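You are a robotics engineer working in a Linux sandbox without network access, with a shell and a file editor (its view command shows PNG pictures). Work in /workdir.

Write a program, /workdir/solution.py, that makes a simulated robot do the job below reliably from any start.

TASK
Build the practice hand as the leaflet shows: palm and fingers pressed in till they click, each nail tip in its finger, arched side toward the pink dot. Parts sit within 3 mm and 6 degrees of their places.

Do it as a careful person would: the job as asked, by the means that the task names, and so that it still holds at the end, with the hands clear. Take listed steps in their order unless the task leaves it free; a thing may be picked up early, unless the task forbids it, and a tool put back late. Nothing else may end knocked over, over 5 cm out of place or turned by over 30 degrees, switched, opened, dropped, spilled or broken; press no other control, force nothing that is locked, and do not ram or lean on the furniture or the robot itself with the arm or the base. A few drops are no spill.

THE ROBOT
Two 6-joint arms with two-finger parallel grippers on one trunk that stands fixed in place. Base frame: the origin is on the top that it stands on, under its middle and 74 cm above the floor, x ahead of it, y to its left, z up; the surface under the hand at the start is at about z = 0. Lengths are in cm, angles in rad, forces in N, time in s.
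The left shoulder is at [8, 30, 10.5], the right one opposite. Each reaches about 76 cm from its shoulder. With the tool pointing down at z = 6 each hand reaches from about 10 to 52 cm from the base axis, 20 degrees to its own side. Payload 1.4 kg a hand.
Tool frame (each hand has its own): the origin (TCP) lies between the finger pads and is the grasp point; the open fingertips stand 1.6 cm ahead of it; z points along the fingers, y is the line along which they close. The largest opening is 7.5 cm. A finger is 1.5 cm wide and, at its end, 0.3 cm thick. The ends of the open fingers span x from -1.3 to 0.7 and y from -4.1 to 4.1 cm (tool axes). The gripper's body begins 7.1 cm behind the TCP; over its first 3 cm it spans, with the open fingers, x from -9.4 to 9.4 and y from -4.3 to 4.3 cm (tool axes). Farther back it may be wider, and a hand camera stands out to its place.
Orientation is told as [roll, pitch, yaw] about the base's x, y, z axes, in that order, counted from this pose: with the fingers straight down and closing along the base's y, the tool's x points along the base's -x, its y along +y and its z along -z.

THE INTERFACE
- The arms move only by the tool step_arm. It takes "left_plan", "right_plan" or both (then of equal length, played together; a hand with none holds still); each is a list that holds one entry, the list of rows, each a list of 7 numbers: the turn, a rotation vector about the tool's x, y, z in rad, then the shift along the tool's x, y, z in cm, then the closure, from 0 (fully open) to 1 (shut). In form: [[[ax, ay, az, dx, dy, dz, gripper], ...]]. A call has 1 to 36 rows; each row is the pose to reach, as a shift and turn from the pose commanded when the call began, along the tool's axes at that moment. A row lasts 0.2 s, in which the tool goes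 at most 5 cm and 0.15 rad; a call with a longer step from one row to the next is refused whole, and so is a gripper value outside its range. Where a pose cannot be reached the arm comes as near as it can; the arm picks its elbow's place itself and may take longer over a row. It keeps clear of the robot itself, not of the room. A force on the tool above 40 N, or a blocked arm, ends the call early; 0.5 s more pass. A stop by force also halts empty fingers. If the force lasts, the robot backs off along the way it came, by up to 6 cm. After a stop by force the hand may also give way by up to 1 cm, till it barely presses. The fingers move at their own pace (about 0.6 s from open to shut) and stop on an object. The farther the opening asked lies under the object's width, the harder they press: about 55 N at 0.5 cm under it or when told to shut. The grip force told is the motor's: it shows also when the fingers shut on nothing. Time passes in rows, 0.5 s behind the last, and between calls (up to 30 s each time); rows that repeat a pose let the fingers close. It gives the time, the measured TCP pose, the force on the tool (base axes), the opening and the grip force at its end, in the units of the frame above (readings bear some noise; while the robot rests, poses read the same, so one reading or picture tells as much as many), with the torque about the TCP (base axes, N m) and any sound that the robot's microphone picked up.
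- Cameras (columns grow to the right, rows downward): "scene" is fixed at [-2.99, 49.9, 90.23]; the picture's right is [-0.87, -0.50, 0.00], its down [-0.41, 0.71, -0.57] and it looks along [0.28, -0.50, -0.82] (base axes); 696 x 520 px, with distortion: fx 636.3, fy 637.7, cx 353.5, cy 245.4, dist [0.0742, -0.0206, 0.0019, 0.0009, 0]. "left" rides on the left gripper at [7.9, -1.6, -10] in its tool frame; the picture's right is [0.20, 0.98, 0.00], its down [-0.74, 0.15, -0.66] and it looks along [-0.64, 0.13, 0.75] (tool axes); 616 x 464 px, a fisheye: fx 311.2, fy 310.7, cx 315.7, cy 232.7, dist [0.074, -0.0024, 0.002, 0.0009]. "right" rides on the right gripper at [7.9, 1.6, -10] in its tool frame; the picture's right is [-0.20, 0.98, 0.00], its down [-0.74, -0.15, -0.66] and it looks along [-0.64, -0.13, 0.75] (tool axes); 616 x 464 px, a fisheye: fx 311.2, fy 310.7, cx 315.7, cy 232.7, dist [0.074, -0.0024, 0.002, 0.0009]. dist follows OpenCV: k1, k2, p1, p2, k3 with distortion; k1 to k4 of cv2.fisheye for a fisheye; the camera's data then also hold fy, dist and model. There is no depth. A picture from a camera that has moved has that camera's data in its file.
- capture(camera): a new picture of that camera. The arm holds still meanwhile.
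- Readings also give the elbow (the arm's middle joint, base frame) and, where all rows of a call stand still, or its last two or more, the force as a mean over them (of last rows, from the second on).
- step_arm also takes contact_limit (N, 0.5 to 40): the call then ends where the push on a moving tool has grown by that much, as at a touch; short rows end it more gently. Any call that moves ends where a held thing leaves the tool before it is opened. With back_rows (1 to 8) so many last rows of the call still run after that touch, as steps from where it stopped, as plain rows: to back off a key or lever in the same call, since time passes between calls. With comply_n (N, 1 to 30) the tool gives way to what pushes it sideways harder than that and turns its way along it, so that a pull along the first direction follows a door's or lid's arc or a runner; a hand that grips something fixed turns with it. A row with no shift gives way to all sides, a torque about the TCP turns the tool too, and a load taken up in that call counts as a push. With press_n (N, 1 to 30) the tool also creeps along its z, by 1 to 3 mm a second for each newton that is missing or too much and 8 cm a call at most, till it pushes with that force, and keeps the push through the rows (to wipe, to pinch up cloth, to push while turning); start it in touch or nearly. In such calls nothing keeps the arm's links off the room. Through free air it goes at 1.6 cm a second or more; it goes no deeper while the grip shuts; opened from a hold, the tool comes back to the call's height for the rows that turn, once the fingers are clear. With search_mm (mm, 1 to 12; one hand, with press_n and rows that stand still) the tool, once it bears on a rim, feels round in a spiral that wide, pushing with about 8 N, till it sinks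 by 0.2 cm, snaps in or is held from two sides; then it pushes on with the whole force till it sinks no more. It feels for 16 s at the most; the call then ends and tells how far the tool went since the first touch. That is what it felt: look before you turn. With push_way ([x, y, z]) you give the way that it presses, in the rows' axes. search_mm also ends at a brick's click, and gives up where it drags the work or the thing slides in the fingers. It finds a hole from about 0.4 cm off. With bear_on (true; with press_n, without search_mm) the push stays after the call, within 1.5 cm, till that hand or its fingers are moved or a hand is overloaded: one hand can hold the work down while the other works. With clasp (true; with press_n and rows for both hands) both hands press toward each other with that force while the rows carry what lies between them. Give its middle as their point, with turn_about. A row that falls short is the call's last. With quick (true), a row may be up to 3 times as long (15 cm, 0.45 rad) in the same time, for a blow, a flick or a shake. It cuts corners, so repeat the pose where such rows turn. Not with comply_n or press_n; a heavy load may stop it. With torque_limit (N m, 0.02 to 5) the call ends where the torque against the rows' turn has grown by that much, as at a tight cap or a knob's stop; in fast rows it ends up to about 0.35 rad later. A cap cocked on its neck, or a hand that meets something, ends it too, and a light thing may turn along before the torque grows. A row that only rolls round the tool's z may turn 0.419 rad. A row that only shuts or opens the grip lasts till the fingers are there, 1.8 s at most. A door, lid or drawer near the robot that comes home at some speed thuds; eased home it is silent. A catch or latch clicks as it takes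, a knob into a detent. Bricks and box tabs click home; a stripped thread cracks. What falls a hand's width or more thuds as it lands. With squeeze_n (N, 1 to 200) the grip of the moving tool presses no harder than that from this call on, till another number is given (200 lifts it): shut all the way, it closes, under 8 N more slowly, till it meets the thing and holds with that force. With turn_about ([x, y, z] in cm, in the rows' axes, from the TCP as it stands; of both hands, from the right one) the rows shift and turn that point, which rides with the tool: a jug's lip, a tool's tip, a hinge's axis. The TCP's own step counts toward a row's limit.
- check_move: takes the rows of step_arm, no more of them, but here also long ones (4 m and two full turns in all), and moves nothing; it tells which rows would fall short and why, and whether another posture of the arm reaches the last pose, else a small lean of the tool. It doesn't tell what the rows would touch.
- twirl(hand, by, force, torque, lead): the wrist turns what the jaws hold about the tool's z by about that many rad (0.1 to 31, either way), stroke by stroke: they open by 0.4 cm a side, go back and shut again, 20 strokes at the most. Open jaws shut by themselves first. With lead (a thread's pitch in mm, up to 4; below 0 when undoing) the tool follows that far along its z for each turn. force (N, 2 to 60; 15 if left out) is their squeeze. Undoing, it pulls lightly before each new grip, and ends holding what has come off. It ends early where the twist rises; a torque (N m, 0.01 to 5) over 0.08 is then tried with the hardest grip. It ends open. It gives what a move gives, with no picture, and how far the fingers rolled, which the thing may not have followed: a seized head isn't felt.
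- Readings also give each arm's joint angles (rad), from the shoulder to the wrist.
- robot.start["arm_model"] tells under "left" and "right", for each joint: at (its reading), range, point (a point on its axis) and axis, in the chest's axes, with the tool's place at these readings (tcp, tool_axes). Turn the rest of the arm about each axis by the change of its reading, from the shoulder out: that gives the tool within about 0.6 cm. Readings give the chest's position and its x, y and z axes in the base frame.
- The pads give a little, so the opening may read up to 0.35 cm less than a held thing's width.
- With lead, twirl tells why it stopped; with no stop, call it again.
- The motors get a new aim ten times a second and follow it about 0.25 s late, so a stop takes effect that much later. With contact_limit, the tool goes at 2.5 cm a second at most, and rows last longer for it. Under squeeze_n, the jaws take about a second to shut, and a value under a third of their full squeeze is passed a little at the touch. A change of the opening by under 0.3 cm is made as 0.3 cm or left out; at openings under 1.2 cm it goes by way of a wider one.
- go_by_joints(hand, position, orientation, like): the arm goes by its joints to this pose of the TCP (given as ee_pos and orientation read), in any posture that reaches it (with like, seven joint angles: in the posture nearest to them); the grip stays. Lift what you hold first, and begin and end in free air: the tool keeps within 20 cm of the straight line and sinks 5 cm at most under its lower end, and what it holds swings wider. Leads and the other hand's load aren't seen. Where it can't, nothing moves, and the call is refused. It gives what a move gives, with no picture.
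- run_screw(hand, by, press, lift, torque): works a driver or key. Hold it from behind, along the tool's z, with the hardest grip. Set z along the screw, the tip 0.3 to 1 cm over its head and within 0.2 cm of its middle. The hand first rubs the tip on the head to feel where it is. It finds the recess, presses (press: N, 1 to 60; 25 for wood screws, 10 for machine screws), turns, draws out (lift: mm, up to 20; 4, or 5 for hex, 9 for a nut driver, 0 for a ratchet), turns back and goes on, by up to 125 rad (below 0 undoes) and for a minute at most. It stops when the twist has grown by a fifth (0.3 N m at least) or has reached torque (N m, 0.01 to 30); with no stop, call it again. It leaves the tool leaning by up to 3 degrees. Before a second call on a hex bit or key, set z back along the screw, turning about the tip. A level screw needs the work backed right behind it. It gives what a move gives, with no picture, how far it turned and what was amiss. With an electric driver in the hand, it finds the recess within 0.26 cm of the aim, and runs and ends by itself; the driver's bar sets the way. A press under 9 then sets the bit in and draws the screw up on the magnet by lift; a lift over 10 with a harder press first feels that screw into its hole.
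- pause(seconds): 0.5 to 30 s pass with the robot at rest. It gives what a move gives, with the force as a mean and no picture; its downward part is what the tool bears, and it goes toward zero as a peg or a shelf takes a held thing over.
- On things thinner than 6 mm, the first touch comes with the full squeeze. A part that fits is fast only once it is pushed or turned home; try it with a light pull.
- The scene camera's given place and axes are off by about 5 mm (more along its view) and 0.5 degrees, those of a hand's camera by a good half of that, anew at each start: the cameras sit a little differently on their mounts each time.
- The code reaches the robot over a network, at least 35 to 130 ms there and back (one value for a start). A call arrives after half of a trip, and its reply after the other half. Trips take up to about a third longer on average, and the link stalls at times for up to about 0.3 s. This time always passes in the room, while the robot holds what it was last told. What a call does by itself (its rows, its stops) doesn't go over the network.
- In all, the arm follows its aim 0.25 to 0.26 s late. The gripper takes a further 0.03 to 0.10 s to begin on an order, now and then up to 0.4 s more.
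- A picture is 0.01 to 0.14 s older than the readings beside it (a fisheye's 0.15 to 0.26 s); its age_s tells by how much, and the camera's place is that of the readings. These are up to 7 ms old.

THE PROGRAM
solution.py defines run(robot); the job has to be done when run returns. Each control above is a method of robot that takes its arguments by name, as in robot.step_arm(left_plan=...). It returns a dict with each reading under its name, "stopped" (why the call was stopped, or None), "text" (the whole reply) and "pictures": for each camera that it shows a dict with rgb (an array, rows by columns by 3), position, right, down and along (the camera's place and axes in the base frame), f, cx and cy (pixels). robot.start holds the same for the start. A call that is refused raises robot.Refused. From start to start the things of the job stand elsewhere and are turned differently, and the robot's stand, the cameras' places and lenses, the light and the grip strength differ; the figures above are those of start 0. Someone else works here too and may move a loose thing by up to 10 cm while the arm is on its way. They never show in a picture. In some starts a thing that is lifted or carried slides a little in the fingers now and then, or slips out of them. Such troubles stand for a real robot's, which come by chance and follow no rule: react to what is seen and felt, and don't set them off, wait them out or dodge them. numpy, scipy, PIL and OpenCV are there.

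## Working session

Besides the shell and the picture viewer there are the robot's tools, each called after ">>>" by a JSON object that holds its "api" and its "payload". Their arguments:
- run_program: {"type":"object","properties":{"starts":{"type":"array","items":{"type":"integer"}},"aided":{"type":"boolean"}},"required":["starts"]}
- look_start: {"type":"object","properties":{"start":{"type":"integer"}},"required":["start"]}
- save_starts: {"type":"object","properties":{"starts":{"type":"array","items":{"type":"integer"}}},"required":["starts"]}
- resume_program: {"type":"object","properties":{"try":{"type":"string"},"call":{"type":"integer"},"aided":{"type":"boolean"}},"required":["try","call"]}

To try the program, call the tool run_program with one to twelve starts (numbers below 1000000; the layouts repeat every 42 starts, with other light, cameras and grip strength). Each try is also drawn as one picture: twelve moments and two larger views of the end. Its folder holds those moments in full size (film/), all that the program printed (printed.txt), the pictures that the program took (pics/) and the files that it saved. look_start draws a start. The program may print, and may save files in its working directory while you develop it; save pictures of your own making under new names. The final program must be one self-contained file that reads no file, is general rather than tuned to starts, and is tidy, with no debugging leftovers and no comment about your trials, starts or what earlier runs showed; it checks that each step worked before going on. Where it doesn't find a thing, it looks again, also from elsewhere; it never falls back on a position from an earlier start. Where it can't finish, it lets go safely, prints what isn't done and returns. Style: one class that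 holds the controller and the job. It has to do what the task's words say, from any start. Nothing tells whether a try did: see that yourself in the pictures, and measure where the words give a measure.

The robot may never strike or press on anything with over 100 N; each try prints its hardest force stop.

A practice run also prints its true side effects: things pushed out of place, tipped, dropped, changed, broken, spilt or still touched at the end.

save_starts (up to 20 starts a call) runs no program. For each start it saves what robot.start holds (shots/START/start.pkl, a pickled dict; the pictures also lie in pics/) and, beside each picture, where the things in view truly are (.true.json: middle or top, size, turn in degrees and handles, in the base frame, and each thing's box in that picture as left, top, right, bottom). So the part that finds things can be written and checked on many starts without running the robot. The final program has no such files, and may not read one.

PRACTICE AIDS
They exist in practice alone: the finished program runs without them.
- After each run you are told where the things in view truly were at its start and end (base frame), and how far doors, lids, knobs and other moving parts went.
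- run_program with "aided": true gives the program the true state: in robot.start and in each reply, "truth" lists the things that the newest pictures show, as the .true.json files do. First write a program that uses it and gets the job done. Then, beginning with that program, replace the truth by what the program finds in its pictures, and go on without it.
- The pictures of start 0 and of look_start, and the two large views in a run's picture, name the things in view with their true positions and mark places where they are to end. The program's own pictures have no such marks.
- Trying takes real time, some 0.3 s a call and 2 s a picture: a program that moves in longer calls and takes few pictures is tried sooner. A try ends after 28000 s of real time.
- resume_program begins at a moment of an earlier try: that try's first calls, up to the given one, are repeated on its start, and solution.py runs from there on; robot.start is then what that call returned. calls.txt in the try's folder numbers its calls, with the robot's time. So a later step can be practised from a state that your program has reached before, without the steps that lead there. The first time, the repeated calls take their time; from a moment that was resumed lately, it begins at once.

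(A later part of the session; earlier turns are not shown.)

View /workdir/out/a.png

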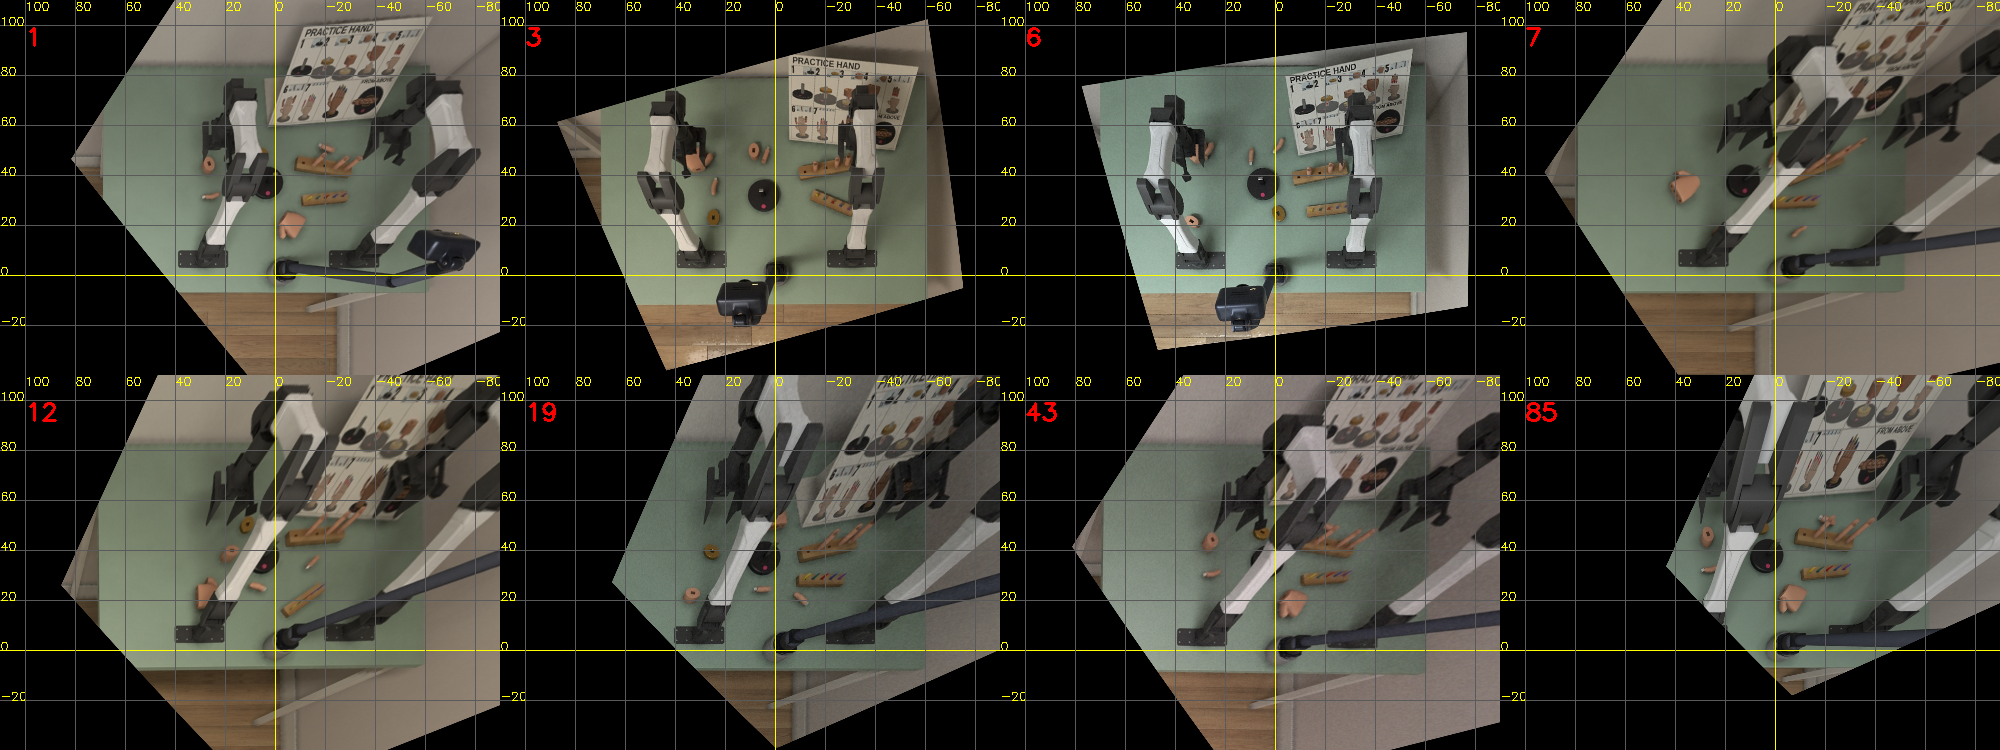

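```bash
cd /workdir; ls -la dev; wc -l dev/*.py; cat dev/p10_geometry.py
```

```text
total 440
drwxr-xr-x 3 agent agent   4096 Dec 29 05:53 .
drwxr-xr-x 8 agent agent   4096 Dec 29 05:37 ..
drwxr-xr-x 2 agent agent   4096 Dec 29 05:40 __pycache__
-rw-r--r-- 1 agent agent    321 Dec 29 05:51 a1.py
-rw-r--r-- 1 agent agent   1183 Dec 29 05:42 a2.py
-rw-r--r-- 1 agent agent 336004 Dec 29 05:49 cams.pkl
-rw-r--r-- 1 agent agent   2360 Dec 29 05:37 ctl.py
-rw-r--r-- 1 agent agent   1774 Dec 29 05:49 e1.py
-rw-r--r-- 1 agent agent   1239 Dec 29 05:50 e2.py
-rw-r--r-- 1 agent agent   1269 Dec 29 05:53 e3.py
-rw-r--r-- 1 agent agent    697 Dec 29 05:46 g1.py
-rw-r--r-- 1 agent agent   1966 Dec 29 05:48 g2.py
-rw-r--r-- 1 agent agent   1039 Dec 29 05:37 k0.py
-rw-r--r-- 1 agent agent    334 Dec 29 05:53 kin.py
-rw-r--r-- 1 agent agent   3641 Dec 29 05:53 kin_old.py
-rw-r--r-- 1 agent agent    721 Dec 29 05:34 leaf.py
-rw-r--r-- 1 agent agent   1024 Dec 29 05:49 models.py
-rw-r--r-- 1 agent agent   7854 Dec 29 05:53 p10_geometry.py
-rw-r--r-- 1 agent agent   1422 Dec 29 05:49 s1.py
-rw-r--r-- 1 agent agent    988 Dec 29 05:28 sheet.py
-rw-r--r-- 1 agent agent    867 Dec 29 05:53 t1.py
-rw-r--r-- 1 agent agent    833 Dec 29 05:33 truth.py
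-rw-r--r-- 1 agent agent  12122 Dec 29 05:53 vis.py
-rw-r--r-- 1 agent agent    823 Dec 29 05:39 vs.py
-rw-r--r-- 1 agent agent    747 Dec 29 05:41 vz.py
    9 dev/a1.py
   25 dev/a2.py
   42 dev/ctl.py
   28 dev/e1.py
   14 dev/e2.py
   17 dev/e3.py
   11 dev/g1.py
   32 dev/g2.py
   20 dev/k0.py
    5 dev/kin.py
   67 dev/kin_old.py
   17 dev/leaf.py
   14 dev/models.py
  237 dev/p10_geometry.py
   21 dev/s1.py
   18 dev/sheet.py
   13 dev/t1.py
   17 dev/truth.py
  192 dev/vis.py
   14 dev/vs.py
   13 dev/vz.py
  826 total
from types import SimpleNamespace

import cv2
import numpy as np
from scipy.spatial.transform import Rotation

# ---------------------------------------------------------------- geometry
# Lengths are in cm. Poses are 4 x 4 matrices; most helpers take stacks of them.


def turn(axis, angle):
    """Rotation about the x, y or z axis (0, 1 or 2)."""
    angle = np.asarray(angle, float)
    i, j = (axis + 1) % 3, (axis + 2) % 3
    R = np.zeros(angle.shape + (3, 3))
    R[..., axis, axis] = 1
    R[..., i, i] = R[..., j, j] = np.cos(angle)
    R[..., j, i] = np.sin(angle)
    R[..., i, j] = -np.sin(angle)
    return R


def rx(angle):
    return turn(0, angle)


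def ry(angle):
    return turn(1, angle)


def rz(angle):
    return turn(2, angle)


def rexp(vector):
    return Rotation.from_rotvec(vector).as_matrix()


def rlog(R):
    return Rotation.from_matrix(R).as_rotvec()


def pose(R=None, p=(0, 0, 0)):
    R = np.eye(3) if R is None else np.asarray(R)
    p = np.asarray(p, float)
    T = np.zeros(np.broadcast_shapes(R.shape[:-2], p.shape[:-1]) + (4, 4))
    T[..., :3, :3], T[..., :3, 3], T[..., 3, 3] = R, p, 1
    return T


def shift(x, y, z):
    return pose(None, (x, y, z))


def inv(T):
    R = np.swapaxes(T[..., :3, :3], -1, -2)
    return pose(R, -(R @ T[..., :3, 3:])[..., 0])


def app(T, points):
    """Points (one, or rows of them) carried by a pose or by a stack of poses."""
    points = np.asarray(points, float)
    if points.ndim == 1:
        return T[..., :3, :3] @ points + T[..., :3, 3]
    return points @ np.swapaxes(T[..., :3, :3], -1, -2) + T[..., None, :3, 3]


def twist(T):
    return np.concatenate([T[..., :3, 3], rlog(T[..., :3, :3])], -1)


def nudge(x):
    return pose(rexp(x[..., 3:]), x[..., :3])


def adjoint(T):
    """Carries a small motion (shift, turn) from the frame T into its parent frame."""
    R = T[:3, :3]
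    return np.block([[R, np.cross(T[:3, 3], R.T).T], [np.zeros((3, 3)), R]])


def norm(v):
    return np.linalg.norm(v, axis=-1)


def unit(v):
    v = np.asarray(v, float)
    return v / (norm(v)[..., None] + 1e-12)


def wrap(angle):
    return (angle + np.pi) % (2 * np.pi) - np.pi


def grid(*axes):
    """Every combination of the given values, as one flat array for each axis."""
    return [a.ravel() for a in np.meshgrid(*axes, indexing="ij")]


# ---------------------------------------------------------------- the arms
# Joints here: base yaw, shoulder, elbow, wrist pitch, wrist yaw, wrist roll.

SIDE = {"left": 1, "right": -1}
OTHER = {"left": "right", "right": "left"}
LOW = np.array([-2.5, -1.53, 0.04, -1.53, -1.53, -2.05])
HIGH = np.array([2.5, 2.05, 3.05, 1.53, 1.53, 2.05])
STIFFNESS = np.array([80.0, 80, 80, 10, 10, 10])  # N m / rad
FLANGE = np.array([[0.0, 0, 1], [0, 1, 0], [-1, 0, 0]])
DOWN = np.diag([-1.0, 1, -1])
WRIST_TO_TCP = np.array([4.4, 0, 16.63])
FULL_OPENING = 7.5


def shoulder(hand):
    return np.array([6, 30 * SIDE[hand], 10.5])


def chain(hand, q):
    """The tool's pose, and a point and the axis of each joint."""
    q = np.moveaxis(np.asarray(q, float), -1, 0)
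    R1 = rz(q[0])
    base = shoulder(hand) + 0 * R1[..., 0]
    upper = base + 2 * R1[..., 0]
    elbow = upper + 26.4 * (R1 @ ry(q[1]))[..., 2]
    pitch = elbow + R1 @ ry(q[1] + q[2] - np.pi / 2) @ [24.5, 0, 6]
    R4 = R1 @ ry(q[1] + q[2] + q[3] - np.pi / 2)
    wrist = pitch + 7.4 * R4[..., 0]
    R = R4 @ rz(q[4]) @ rx(q[5]) @ FLANGE
    points = np.stack([base, upper, elbow, pitch, wrist, wrist], -2)
    axes = np.stack([R1[..., 2], R1[..., 1], R1[..., 1], R1[..., 1], R4[..., 2], R[..., 2]], -2)
    return pose(R, wrist + R @ WRIST_TO_TCP), points, axes


def fk(hand, q):
    return chain(hand, q)[0]


def jacobian(hand, q, point):
    """Speed of a point on the tool and the tool's spin, for each joint (6 x 6)."""
    _, points, axes = chain(hand, q)
    return np.vstack([np.cross(axes, point - points).T, axes.T])


def ik(hand, T):
    """Joint angles for a tool pose; out of reach, the elbow lies beyond its range."""
    R = T[..., :3, :3]
    w = np.moveaxis(T[..., :3, 3] - R @ WRIST_TO_TCP - shoulder(hand), -1, 0)
    yaw = np.arctan2(w[1], w[0])
    M = rz(-yaw) @ R @ FLANGE.T
    slope = np.arctan2(-M[..., 2, 0], M[..., 0, 0])
    x, z = np.hypot(w[0], w[1]) - 2 - 7.4 * np.cos(slope), w[2] + 7.4 * np.sin(slope)
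    fore = np.hypot(24.5, 6)
    c = (x * x + z * z - 26.4 ** 2 - fore ** 2) / (2 * 26.4 * fore)
    bend = np.arccos(np.clip(c, -1, 1))
    q2 = np.arctan2(x, z) - np.arctan2(fore * np.sin(bend), 26.4 + fore * np.cos(bend))
    q3 = np.where(c < 0.95, bend + np.arctan2(6, 24.5), -1.0)
    return np.stack([yaw, q2, q3, wrap(slope + np.pi / 2 - q2 - q3),
                     np.arcsin(np.clip(M[..., 1, 0], -1, 1)), np.arctan2(-M[..., 1, 2], M[..., 1, 1])], -1)


def margin(q):
    """How far the joints stay from their ends (rad)."""
    return np.minimum(q - LOW, HIGH - q).min(-1)


def weight_torque(hand, q):
    """Rough torque of the arm's own weight on each joint (N m)."""
    T, p, axes = chain(hand, q)
    z = T[..., :3, 2]
    links = [((p[..., 1, :] + p[..., 2, :]) / 2, 1.3), ((p[..., 2, :] + p[..., 3, :]) / 2, 0.9),
             (p[..., 4, :], 0.45), (p[..., 4, :] + 3 * z, 0.35), (p[..., 4, :] + 9 * z, 0.6)]
    torque = 0
    for last, (centre, mass) in enumerate(links, 1):
        moment = np.cross(centre[..., None, :] - p, [0, 0, -0.0981 * mass])
        torque = torque + (moment * axes).sum(-1) * (np.arange(6) <= last)
    return torque


def nominal_mount(hand):
    """A hand camera's pose in its tool frame."""
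    s = SIDE[hand]
    axes = [[0.2034 * s, 0.9791, 0], [-0.738, 0.1533 * s, -0.6572], [-0.6435, 0.1337 * s, 0.7537]]
    return pose(rexp(rlog(np.transpose(axes))), [7.9, -1.62 * s, -10])


# ---------------------------------------------------------------- cameras


def camera_pose(pic):
    return pose(rexp(rlog(np.transpose([pic["right"], pic["down"], pic["along"]]))), pic["position"])


def project(pic, points):
    """Pixels of points that are given in the camera's frame."""
    d, (x, y, z) = pic["dist"], np.moveaxis(np.asarray(points, float), -1, 0)
    if pic["model"] == "fisheye":
        r = np.hypot(x, y) + 1e-9
        t = np.arctan2(r, z)
        s = t * t
        k = t * (1 + s * (d[0] + s * (d[1] + s * (d[2] + s * d[3])))) / r
        u, v = x * k, y * k
    else:
        a, b = x / np.maximum(z, 0.1), y / np.maximum(z, 0.1)
        s = np.minimum(a * a + b * b, 2)
        k = 1 + s * (d[0] + s * (d[1] + s * d[4]))
        u = a * k + 2 * d[2] * a * b + d[3] * (s + 2 * a * a)
        v = b * k + 2 * d[3] * a * b + d[2] * (s + 2 * b * b)
    return np.stack([u * pic["f"] + pic["cx"], v * pic["fy"] + pic["cy"]], -1)


def rays(pic, pixels):
    """Unit rays through pixels, in the camera's frame."""
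    d, (u, v) = pic["dist"], np.moveaxis(np.asarray(pixels, float), -1, 0)
    a, b = (u - pic["cx"]) / pic["f"], (v - pic["cy"]) / pic["fy"]
    if pic["model"] == "fisheye":
        t = r = np.hypot(a, b) + 1e-12
        for _ in range(8):
            s = t * t
            t = r / (1 + s * (d[0] + s * (d[1] + s * (d[2] + s * d[3]))))
        return np.stack([a / r * np.sin(t), b / r * np.sin(t), np.cos(t)], -1)
    x, y = a, b
    for _ in range(6):
        s = x * x + y * y
        k = 1 + s * (d[0] + s * (d[1] + s * d[4]))
        x, y = ((a - 2 * d[2] * x * y - d[3] * (s + 2 * x * x)) / k,
                (b - 2 * d[3] * x * y - d[2] * (s + 2 * y * y)) / k)
    return unit(np.stack([x, y, np.ones_like(x)], -1))


def in_picture(pic, pixels, border=4):
    height, width = pic["rgb"].shape[:2]
    inside = (pixels > border).all(-1) & (pixels < [width - 1 - border, height - 1 - border]).all(-1)
    if pic["model"] == "fisheye":
        inside &= norm(pixels - [pic["cx"], pic["cy"]]) < 1.15 * pic["f"] - border
    return inside
```

```bash
cd /workdir/dev; cat kin.py ctl.py vis.py models.py; cat ../solution.py
```

```text
exec(open('/workdir/dev/p10_geometry.py').read())
Ro=Rotation; mount=nominal_mount; cam_pose=camera_pose
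def read_pose(r,h): return pose(Ro.from_euler('xyz',r[h+'_orientation']).as_matrix()@DOWN,r[h+'_ee_pos'])
def read_q(r,h):
    j=r[h+'_joint angles']; s=SIDE[h]; return np.array([-s*j[0],j[1],j[3],j[4],s*(j[5]-np.pi/2),-s*j[6]])
import pickle
from kin import *
class Ctl:
    def __init__(s,robot):
        s.r=robot; s.last=robot.start; s.cmd={h:ik(h,read_pose(s.last,h)) for h in SIDE}; s.g={h:0.0 for h in SIDE}; s.n=0; s.log=[]
    def note(s,r):
        s.last=r; s.log.append(dict({k:v for k,v in r.items() if k not in('pictures','text')},cmd={h:s.cmd[h].copy() for h in SIDE})); return r
    def q(s,h): return ik(h,read_pose(s.last,h))
    def sync(s,h,q=None):
        q=s.q(h) if q is None else q; T=fk(h,q); s.cmd[h]=q.copy()
        return s.note(s.r.go_by_joints(hand=h,position=T[:3,3].tolist(),orientation=Ro.from_matrix(T[:3,:3]@DOWN).as_euler('xyz').tolist()))
    def rows(s,paths,**kw):
        n=max(len(p) for p in paths.values())
        for k in range(0,n,36):
            plan={}
            for h,p in paths.items():
                p=(list(p)+[p[-1]]*n)[:n][k:k+36]; B=inv(fk(h,s.cmd[h])); R=[]
                for q in p:
                    D=B@fk(h,q); R.append([*rlog(D[:3,:3]).tolist(),*D[:3,3].tolist(),s.g[h]])
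                plan[h+'_plan']=[R]; s.cmd[h]=np.array(p[-1])
            r=s.note(s.r.step_arm(**plan,**kw))
            if r['stopped'] or any('reach' in k for k in r): print('STOP',r['stopped'],[(k,r[k]) for k in r if 'reach' in k]); break
        return r
    def path(s,h,qs,hold=2):
        out=[];a=s.cmd[h]
        for b in qs:
            n=1
            while True:
                P=[a+(b-a)*k/n for k in range(n+1)]; T=[fk(h,x) for x in P]
                if all(np.linalg.norm(u[:3,3]-v[:3,3])<4.8 and np.linalg.norm(rlog(u[:3,:3].T@v[:3,:3]))<0.145 for u,v in zip(T,T[1:])): break
                n+=1
            out+=P[1:];a=b
        return out+[a]*hold
    def go(s,hold=3,**t): return s.rows({h:s.path(h,q if isinstance(q,list) else [q],hold) for h,q in t.items()})
    def snap(s,c,tag=''):
        p=s.r.capture(camera=c)['pictures'][c]; p['tag']=tag; p['cam']=c; p['reading']=s.log[-1] if s.log else None
        pickle.dump(p,open(f'p{s.n:03d}.pkl','wb')); s.n+=1; return p
    def save(s): pickle.dump(s.log,open('log.pkl','wb'))
def look_q(h,target,dist,elev,azim,roll=0):
    "joints that put the camera dist from target, looking down by elev, heading azim"
    a=rz(azim)@ry(elev)@[1,0,0]; r=rz(azim)@[0,1,0]; R=np.array([r,np.cross(a,r),a]).T@rz(roll)
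    return ik(h,pose(R,np.asarray(target)-dist*a)@inv(mount(h)))
from kin import *

def mesh(V,F,crease=0.7):
    V=np.asarray(V,float); F=np.asarray(F)
    N=unit(np.cross(V[F[:,1]]-V[F[:,0]],V[F[:,2]]-V[F[:,0]]))
    E=np.sort(np.stack([F,np.roll(F,-1,1)],-1).reshape(-1,2),1); key=E[:,0]*len(V)+E[:,1]
    _,a=np.unique(key,return_index=True); _,b=np.unique(key[::-1],return_index=True); b=len(key)-1-b
    EF=np.stack([a//3,b//3],1)
    sharp=(a==b)|((N[EF[:,0]]*N[EF[:,1]]).sum(1)<np.cos(crease))
    return dict(V=V,F=F,N=N,E=E[a],EF=EF,sharp=sharp)
def loft(rings,crease=0.7):
    rings=np.asarray(rings,float); m,n=rings.shape[:2]
    i=(np.arange(m-1)[:,None]*n+np.arange(n)).ravel(); j=(np.arange(m-1)[:,None]*n+(np.arange(n)+1)%n).ravel()
    k=np.arange(n); k1=(k+1)%n; c=np.full(n,m*n)
    F=np.vstack([np.c_[i,j,j+n],np.c_[i,j+n,i+n],np.c_[c,k1,k],np.c_[c+1,k+(m-1)*n,k1+(m-1)*n]])
    V=np.vstack([rings.reshape(-1,3),rings[0].mean(0),rings[-1].mean(0)])
    if np.linalg.det(V[F]).sum()<0: F=F[:,::-1]
    return mesh(V,F,crease)
def patch(ring,up=True):
    n=len(ring); k=np.arange(n); F=np.c_[np.full(n,n),k,(k+1)%n]
    return mesh(np.vstack([ring,np.mean(ring,0)]),F if up else F[:,::-1])
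def oval(a,b,z,x=0,y=0,n=32,power=2):
    t=np.arange(n)*2*np.pi/n; c,s=np.cos(t),np.sin(t); r=(abs(c)**power+abs(s)**power)**(-1/power)
    return np.c_[x+a*r*c,y+b*r*s,np.full(n,float(z))]
def rect(a,b,z,x=0,y=0): return np.array([[x+a,y+b,z],[x-a,y+b,z],[x-a,y-b,z],[x+a,y-b,z]],float)
def join(*parts):
    out={k:[] for k in parts[0]}; v=f=0
    for m in parts:
        for k in out: out[k].append(m[k]+{'F':v,'E':v,'EF':f}.get(k,0) if k in('F','E','EF') else m[k])
        v+=len(m['V']); f+=len(m['F'])
    return {k:np.concatenate(x) for k,x in out.items()}
def moved(m,T): return dict(m,V=app(T,m['V']),N=m['N']@T[:3,:3].T)
def paint(m,tone): return dict(m,tone=np.full(len(m['E']),tone))

def contour(pic,m,T,gap=3.0):
    "sample points on outline and creases of mesh m at pose T in the camera frame"
    V=app(T,m['V']); front=((m['N']@T[:3,:3].T)*V[m['F'][:,0]]).sum(1)<0
    f=front[m['EF']]; rim=f[:,0]!=f[:,1]
    e=np.flatnonzero((rim|(m['sharp']&f[:,0]))&(m['tone']>=0))
    uv=project(pic,V[m['E'][e]]); L=np.linalg.norm(uv[:,0]-uv[:,1],axis=1)*(V[m['E'][e],2].min(1)>0.5); cum=np.r_[0,np.cumsum(L)]
    s=np.arange(gap/2,cum[-1],gap); k=np.searchsorted(cum,s)-1; t=((s-cum[k])/L[k])[:,None]; e=e[k]
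    A,B=V[m['E'][e,0]],V[m['E'][e,1]]; P=A+(B-A)*t; uv=project(pic,P)
    d=unit(project(pic,P+0.01*unit(B-A))-uv); n=np.c_[d[:,1],-d[:,0]]
    Fv=V[m['F'][np.where(front[m['EF'][e,0]],m['EF'][e,0],m['EF'][e,1])]].mean(1)
    n*=-np.sign(((project(pic,P+0.01*unit(Fv-P))-uv)*n).sum(1))[:,None]
    return dict(P=P,uv=uv,n=n,e=e,t=t,tone=m['tone'][e],rim=rim[e]|(m['EF'][e,0]==m['EF'][e,1]))
def depth(D,m,T):
    "distance along unit rays D to the mesh m at pose T (inf where missed)"
    V=app(T,m['V']); out=np.full(len(D),np.inf); c=V.mean(0); r=np.linalg.norm(V-c,axis=1).max(); dc=np.linalg.norm(c)
    k=np.flatnonzero(D@c>np.sqrt(dc*dc-r*r)) if dc>r else np.arange(len(D))
    if not len(k): return out
    N=m['N']@T[:3,:3].T; t=V[m['F']]; off=(N*t[:,0]).sum(1); t,N,off=t[off<0],N[off<0],off[off<0]
    d=D[k].astype(np.float32); hit=np.ones((len(k),len(t)),bool)
    for a in range(3): hit&=d@np.cross(t[:,a],t[:,(a+1)%3]).T.astype(np.float32)<=0
    i,j=np.nonzero(hit); np.minimum.at(out,k[i],off[j]/np.minimum((D[k[i]]*N[j]).sum(1),-1e-9))
    return out
def pick(c,k): return {a:b[k] for a,b in c.items()}
def visible(pic,c,items,own,pad=2.5):
    h,w=pic['rgb'].shape[:2]
    c=pick(c,(c['uv']>4).all(1)&(c['uv']<[w-5,h-5]).all(1)&(np.hypot(c['uv'][:,0]-pic['cx'],c['uv'][:,1]-pic['cy'])<(360 if pic['model']=='fisheye' else 999)))
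    r=np.linalg.norm(c['P'],axis=1); D=c['P']/r[:,None]; ok=np.ones(len(r),bool)
    side=np.vstack([rays(pic,c['uv']+s*pad*c['n']) for s in(-1,1)])
    for k,(m,T) in enumerate(items):
        ok&=depth(D,m,T)>r-0.12
        if k!=own: ok&=(depth(side,m,T).reshape(2,-1)>r-0.4).all(0)
    return pick(c,ok)
OPP=np.array([[0.3,0.5,0.2],[1.6,-1.6,0],[0.5,0.5,-1.0]],np.float32)
def prepare(pic):
    if 'soft' not in pic: pic['soft']=cv2.GaussianBlur(pic['rgb'].astype(np.float32),(0,0),0.6)
    return pic
def edges(pic,c,reach,keep=4):
    "strongest colour steps across the contour: offsets (px) and strengths"
    s=np.arange(-reach-2,reach+2.01,0.5); tan=np.c_[-c['n'][:,1],c['n'][:,0]]; prof=0
    for a in(-1,0,1):
        xy=((c['uv']+a*tan)[:,None]+s[:,None]*c['n'][:,None]).astype(np.float32)
        prof=prof+cv2.remap(pic['soft'],xy[...,0],xy[...,1],cv2.INTER_CUBIC,borderMode=cv2.BORDER_REPLICATE)/3
    f=prof@OPP.T; g=np.linalg.norm(f[:,3:]-f[:,:-3],axis=2); at=(s[3:]+s[:-3])/2
    lum=(f[:,3:,0]+f[:,:-3,0])/2+25
    peak=(g[:,1:-1]>g[:,:-2])&(g[:,1:-1]>=g[:,2:]); val=np.where(peak,(g/lum)[:,1:-1],0)
    k=np.argsort(-val*np.exp(-0.5*(at[1:-1]/reach)**2),axis=1)[:,:keep]; i=np.arange(len(k))[:,None]
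    a,b,d=g[i,k],g[i,k+1],g[i,k+2]
    off=at[k+1]+0.25*np.clip((a-d)/np.minimum(a-2*b+d,-1e-6),-2,2)
    inner=prof[i,np.maximum(k-2,0)]; outer=prof[i,np.minimum(k+7,len(s)-1)]
    return off,val[i,k],inner,outer
def node(T,sp=None,sr=None):
    n=dict(T=T.copy(),T0=T.copy(),W=None)
    if sp is not None: n['W']=np.diag(1/np.r_[np.ones(3)*sp,np.ones(3)*sr]**2)
    return n
def slopes(pic,P,n):
    uv=project(pic,P); return uv,np.stack([((project(pic,P+0.001*a)-uv)*n).sum(1)*1000 for a in np.eye(3)],1)
def trust(c,val,inner,outer): return val**2/(val**2+0.06**2)
def measure(view,reach,gap):
    pic,cam,bodies=view; prepare(pic); C=inv(cam['T']); items=[(m,C@b['T']) for m,b,_ in bodies]; out=[]
    for k,(m,b,use) in enumerate(bodies):
        if not use: continue
        c=visible(pic,contour(pic,m,items[k][1],gap),items,k)
        if len(c['P']):
            c['off'],val,inner,outer=edges(pic,c,reach); c['w']=trust(c,val,inner,outer)*np.sqrt(val/(val.max(1,keepdims=True)+1e-6)); c['X']=app(inv(items[k][1]),c['P']); c['val']=val; c['inner']=inner; c['outer']=outer
            out.append(dict(c=c,pic=pic,cam=cam,body=b,k=k,use=use))
    return out
def residual(o,sigma):
    c=o['c']; T=inv(o['cam']['T'])@o['body']['T']; P=app(T,c['X']); uv,g=slopes(o['pic'],P,c['n'])
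    r=c['off']-((uv-c['uv'])*c['n']).sum(1)[:,None]; p=c['w']*np.exp(-0.5*(r/sigma)**2)
    w=p.sum(1)/(p.sum(1)+0.15); p=p**2; r=(p*r).sum(1)/(p.sum(1)+1e-12)
    gb=g@T[:3,:3]
    return r,w,-np.c_[g,np.cross(P,g)],np.c_[gb,np.cross(c['X'],gb)]
def fit(views,reaches=(12,6,3,2),gap=3.0):
    free=[]
    for pic,cam,bodies in views:
        for n in [cam]+[b for _,b,_ in bodies]:
            if n['W'] is not None and not any(n is f for f in free): free.append(n)
    slot={id(n):slice(6*k,6*k+6) for k,n in enumerate(free)}; size=6*len(free)
    for reach in reaches:
        obs=[o for v in views for o in measure(v,reach,gap)]
        for sigma in np.geomspace(reach/2,max(reach/6,0.6),5):
            H=np.zeros((size,size)); b=np.zeros(size)
            for n in free: s=slot[id(n)]; H[s,s]+=n['W']; b[s]-=n['W']@twist(inv(n['T0'])@n['T'])
            for o in obs:
                r,w,Jc,Jb=residual(o,sigma); J=np.zeros((len(r),size)); o['r'],o['w']=r,w
                if id(o['cam']) in slot: J[:,slot[id(o['cam'])]]+=Jc
                if id(o['body']) in slot: J[:,slot[id(o['body'])]]+=Jb
                w=w*o['use']/(1.5*sigma)**2; H+=J.T@(J*w[:,None]); b+=J.T@(w*r)
            x=np.linalg.solve(H,b)
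            for n in free: n['T']=n['T']@nudge(x[slot[id(n)]])
    C=np.linalg.inv(H)
    for n in free: n['C']=C[slot[id(n)],slot[id(n)]]
    return obs
def shift_search(view,reach=40):
    "turn the camera so that the contours lie best on the picture's edges"
    pic,cam,bodies=view; obs=measure(view,2,4.0)
    if not obs: return
    uv=np.vstack([o['c']['uv'] for o in obs]); n=np.vstack([o['c']['n'] for o in obs])
    f=cv2.GaussianBlur(pic['soft'],(0,0),1.5)@OPP.T; lum=f[...,:1]+25; gy,gx=np.gradient(f,axis=(0,1)); gx/=lum; gy/=lum
    D=rays(pic,uv); best=(-1,None); h,w=f.shape[:2]; mid=unit(D.mean(0)); e1=unit(np.cross(mid,[0,1,0])); e2=np.cross(mid,e1)
    J=np.stack([(project(pic,D@rexp(1e-3*e).T)-uv)*1e3 for e in(e1,e2)],-1)
    g=np.arange(-reach,reach+1,2.5)/pic['f']; G=np.stack(np.meshgrid(g,g),-1).reshape(-1,2)
    xy=np.rint(uv+np.einsum('nij,gj->gni',J,G)).astype(int); x=np.clip(xy[...,0],0,w-1); y=np.clip(xy[...,1],0,h-1)
    s=np.linalg.norm(gx[y,x]*n[:,:1]+gy[y,x]*n[:,1:],axis=2); t=np.linalg.norm(gx[y,x]*n[:,1:]-gy[y,x]*n[:,:1],axis=2)
    s=np.maximum(s-t,0); s=(s/(s+0.04)).mean(1)
    a=G[np.argmax(s)]; cam['T']=cam['T']@pose(rexp(-a[0]*e1-a[1]*e2))
def draw(view,obs=None,sc=2,box=None):
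    pic,cam,bodies=view; obs=obs or measure(view,2,2.0); im=(255*(pic['rgb'][:,:,::-1]/255.)**0.75).astype(np.uint8)
    obs=[o for o in obs if o['pic'] is pic]
    if box is None:
        uv=np.vstack([o['c']['uv'] for o in obs]) if obs else np.array([[0,0],[615,463]]); box=np.r_[uv.min(0)-12,uv.max(0)+12].astype(int)
    box=np.clip(box,0,[im.shape[1],im.shape[0]]*2)
    if sc>20: sc=sc/max(box[2]-box[0],box[3]-box[1])
    im=cv2.resize(im[box[1]:box[3],box[0]:box[2]],None,fx=sc,fy=sc,interpolation=cv2.INTER_CUBIC)
    for o in obs:
        c=o['c']; uv=project(pic,app(inv(o['cam']['T'])@o['body']['T'],c['X'])); w=residual(o,0.7)[1]
        for p,a in zip(uv,w): cv2.circle(im,tuple(np.rint(((p-box[:2]+.5)*sc-.5)*16).astype(int)),14,(0,255,0) if a>0.5 else (0,0,255),-1,cv2.LINE_AA,4)
    return im[::-1,::-1].copy() if pic['model']=='fisheye' else im
def shape_fit(make,par,views_of,rounds=(4,3,2,2,2),prior=0.3,fixed=(),gap=2.0,verbose=True):
    "make(par)->dict of meshes; views_of(meshes)->views; optimises par with the free nodes"
    names=[k for k in par if k not in fixed]; p0=dict(par)
    for reach in rounds:
        M=make(par); views=views_of(M); dM=[make(dict(par,**{k:par[k]+1e-3})) for k in names]
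        free=[]
        for pic,cam,bodies in views:
            for n in [cam]+[b for _,b,_ in bodies]:
                if n['W'] is not None and not any(n is f for f in free): free.append(n)
        slot={id(n):slice(6*k,6*k+6) for k,n in enumerate(free)}; size=6*len(free)+len(names); obs=[]
        for v in views:
            for o in measure(v,reach,gap):
                m=v[2][o['k']][0]; key=[k for k in M if M[k] is m]; c=o['c']; o['dX']=np.zeros((len(c['e']),3,len(names)))
                if key:
                    E=m['E'][c['e']]
                    for j,D in enumerate(dM): dV=(D[key[0]]['V']-m['V'])*1e3; o['dX'][:,:,j]=dV[E[:,0]]*(1-c['t'])+dV[E[:,1]]*c['t']
                obs.append(o)
        for sigma in np.geomspace(reach/2,max(reach/6,0.5),4):
            H=np.zeros((size,size)); b=np.zeros(size); s0=6*len(free); R=[];W=[]
            for n in free: s=slot[id(n)]; H[s,s]+=n['W']; b[s]-=n['W']@twist(inv(n['T0'])@n['T'])
            for j,k in enumerate(names): H[s0+j,s0+j]+=1/prior**2; b[s0+j]-=(par[k]-p0[k])/prior**2
            for o in obs:
                r,w,Jc,Jb=residual(o,sigma); o['r'],o['w']=r,w; R.append(r);W.append(w); idx=list(range(s0,size)); J=[np.einsum('ni,nij->nj',Jb[:,:3],o['dX'])]
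                if o['cam'] is o['body']: pass
                else:
                  for n,Jn in((o['cam'],Jc),(o['body'],Jb)):
                    if id(n) in slot: idx+=list(range(size))[slot[id(n)]]; J.append(Jn)
                J=np.hstack(J); w=w/(1.5*sigma)**2; H[np.ix_(idx,idx)]+=J.T@(J*w[:,None]); b[idx]+=J.T@(w*r)
            x=np.linalg.solve(H,b)
            for n in free: n['T']=n['T']@nudge(x[slot[id(n)]])
            for j,k in enumerate(names): par[k]+=x[s0+j]
            for o in obs: o['c']['X']=o['c']['X']+o['dX']@x[s0:]
        R=np.concatenate(R);W=np.concatenate(W)
        if verbose: print('reach',reach,'rms',np.sqrt((W*R*R).sum()/W.sum()).round(3),'w',W.mean().round(3))
    sd=np.sqrt(np.diag(np.linalg.inv(H)))[s0:]
    if verbose: print(', '.join(f'{k}={par[k]:.3f}({s:.3f})' for k,s in zip(names,sd)))
    return par,views,obs
def load(run,i):
    import pickle,glob
    return pickle.load(open(glob.glob(f'/workdir/runs/{run}*')[0]+f'/p{i:03d}.pkl','rb'))
from vis import *
DARK,SKIN,GOLD,WOOD,STEEL,PINK,HOLE=range(7)
def jaw(s):
    R=[[[0.69,s*i,z],[0.69,s*o,z],[x,s*(i+0.3),z],[x,s*i,z]] for z,x,i,o in((1.463,-0.586,-0.015,0.269),(-1.194,-2.93,0.103,0.75),(-5.0,-6.284,0.273,2.344),(-5.6,-6.8,0.3,2.6),(-7,-8.0,0.35,2.7))]
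    m=paint(loft(R,9),DARK); m['tone'][m['V'][m['E'],2].min(1)<-5.01]=-1; return m
JAW={s:jaw(s) for s in(-1,1)}
BODY=paint(loft([rect(5,5.5,-6.1,-4.0),rect(5,5.5,-12,-4.0)]),-1)
def gripper(w): return join(*[moved(JAW[s],pose(None,[0,s*w/2,0])) for s in(-1,1)],BODY)
P_STAND=dict(r=6.2,h=1.5,c=0.15,a=0.8,b=0.5,top=7.5,k=0.12,dy=-4.3,dr=0.85)
def stand(p=P_STAND):
    disc=paint(loft([oval(p['r'],p['r'],0,n=96),oval(p['r'],p['r'],p['h']-p['c'],n=96),oval(p['r']-p['c'],p['r']-p['c'],p['h'],n=96)],9),DARK)
    post=paint(loft([rect(p['a'],p['b'],p['h']-.2),rect(p['a'],p['b'],p['top']-p['k']),rect(p['a']-p['k'],p['b']-p['k'],p['top'])],9),STEEL)
    dot=paint(patch(oval(p['dr'],p['dr'],p['h']+0.02,0,p['dy'])),PINK)
    return join(disc,post,dot)
import sys; sys.path.insert(0,'/workdir/dev')
from ctl import *
d2r=np.pi/180
def run(robot):
    c=Ctl(robot); rng=np.random.default_rng(1)
    for h in SIDE: c.sync(h)
    home={h:ik(h,pose(rz(0.3*SIDE[h])@ry(-0.6)@DOWN,[28,36*SIDE[h],26])) for h in SIDE}
    c.go(**home); p=c.snap('scene')
    tr={t['name']:t for t in robot.start['truth']}
    tr.update({t['name']:t for t in robot.capture(camera='scene')['truth']})
    pickle.dump(tr,open('truth.pkl','wb'))
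    for g in (0,0.5,1):
        c.g={h:g for h in SIDE}; c.go(**home,hold=5)
        for h in SIDE: c.snap(h,f'grip {g}')
    c.g={h:0 for h in SIDE}
    S=np.array(tr['hand stand']['centre'])
    for h in SIDE:
        n=0
        while n<22:
            tgt=S+rng.normal(0,2,3)-[0,0,0]
            q=look_q(h,tgt,rng.uniform(20,30),rng.uniform(15,75)*d2r,rng.uniform(-150,150)*d2r,rng.uniform(-150,150)*d2r)
            if margin(q)<0.08: continue
            def ok(q):
                T,pts,_=chain(h,q); P=app(T,[[0,4.5,1.6],[0,-4.5,1.6],[9.4,0,-10],[9.4,2,-8],[9.4,-2,-8],[-9.4,7,-7],[-9.4,-7,-7]])
                return P[:,2].min()>(12 if h=='right' else 10) and P[:,0].max()<48 and P[:,0].min()>12 and pts[3:,0].max()<46 and (P[:,1]*SIDE[h]).min()>-15
            if not all(ok(c.cmd[h]+(q-c.cmd[h])*k/10) for k in range(1,11)): continue
            cam=fk(h,q)@mount(h); uv=project(robot.start['pictures'][h],app(inv(cam),S))
            if uv[1]>235: continue
            c.go(**{h:q},hold=7); c.snap(h,f'stand'); n+=1
        c.go(**{h:home[h]})
    # each other's gripper
    for R in (rz(-np.pi/2)@ry(-1.2),rz(-0.6)@ry(-1.2),rz(-np.pi/2)@ry(-1.2)@rz(-1.5),rz(-0.5)@ry(-1.3)@rz(1.5),rz(0.2)@ry(-0.9)):
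        q=ik('left',pose(R@DOWN,[33,8,26]))
        qr=look_q('right',[30,12,27],27,0*d2r,85*d2r,0)
        if margin(q)<0 or margin(qr)<0: print('no',q,qr); continue
        c.go(left=q,right=qr,hold=6); c.snap('right','other'); c.snap('left','other')
    c.save()
```

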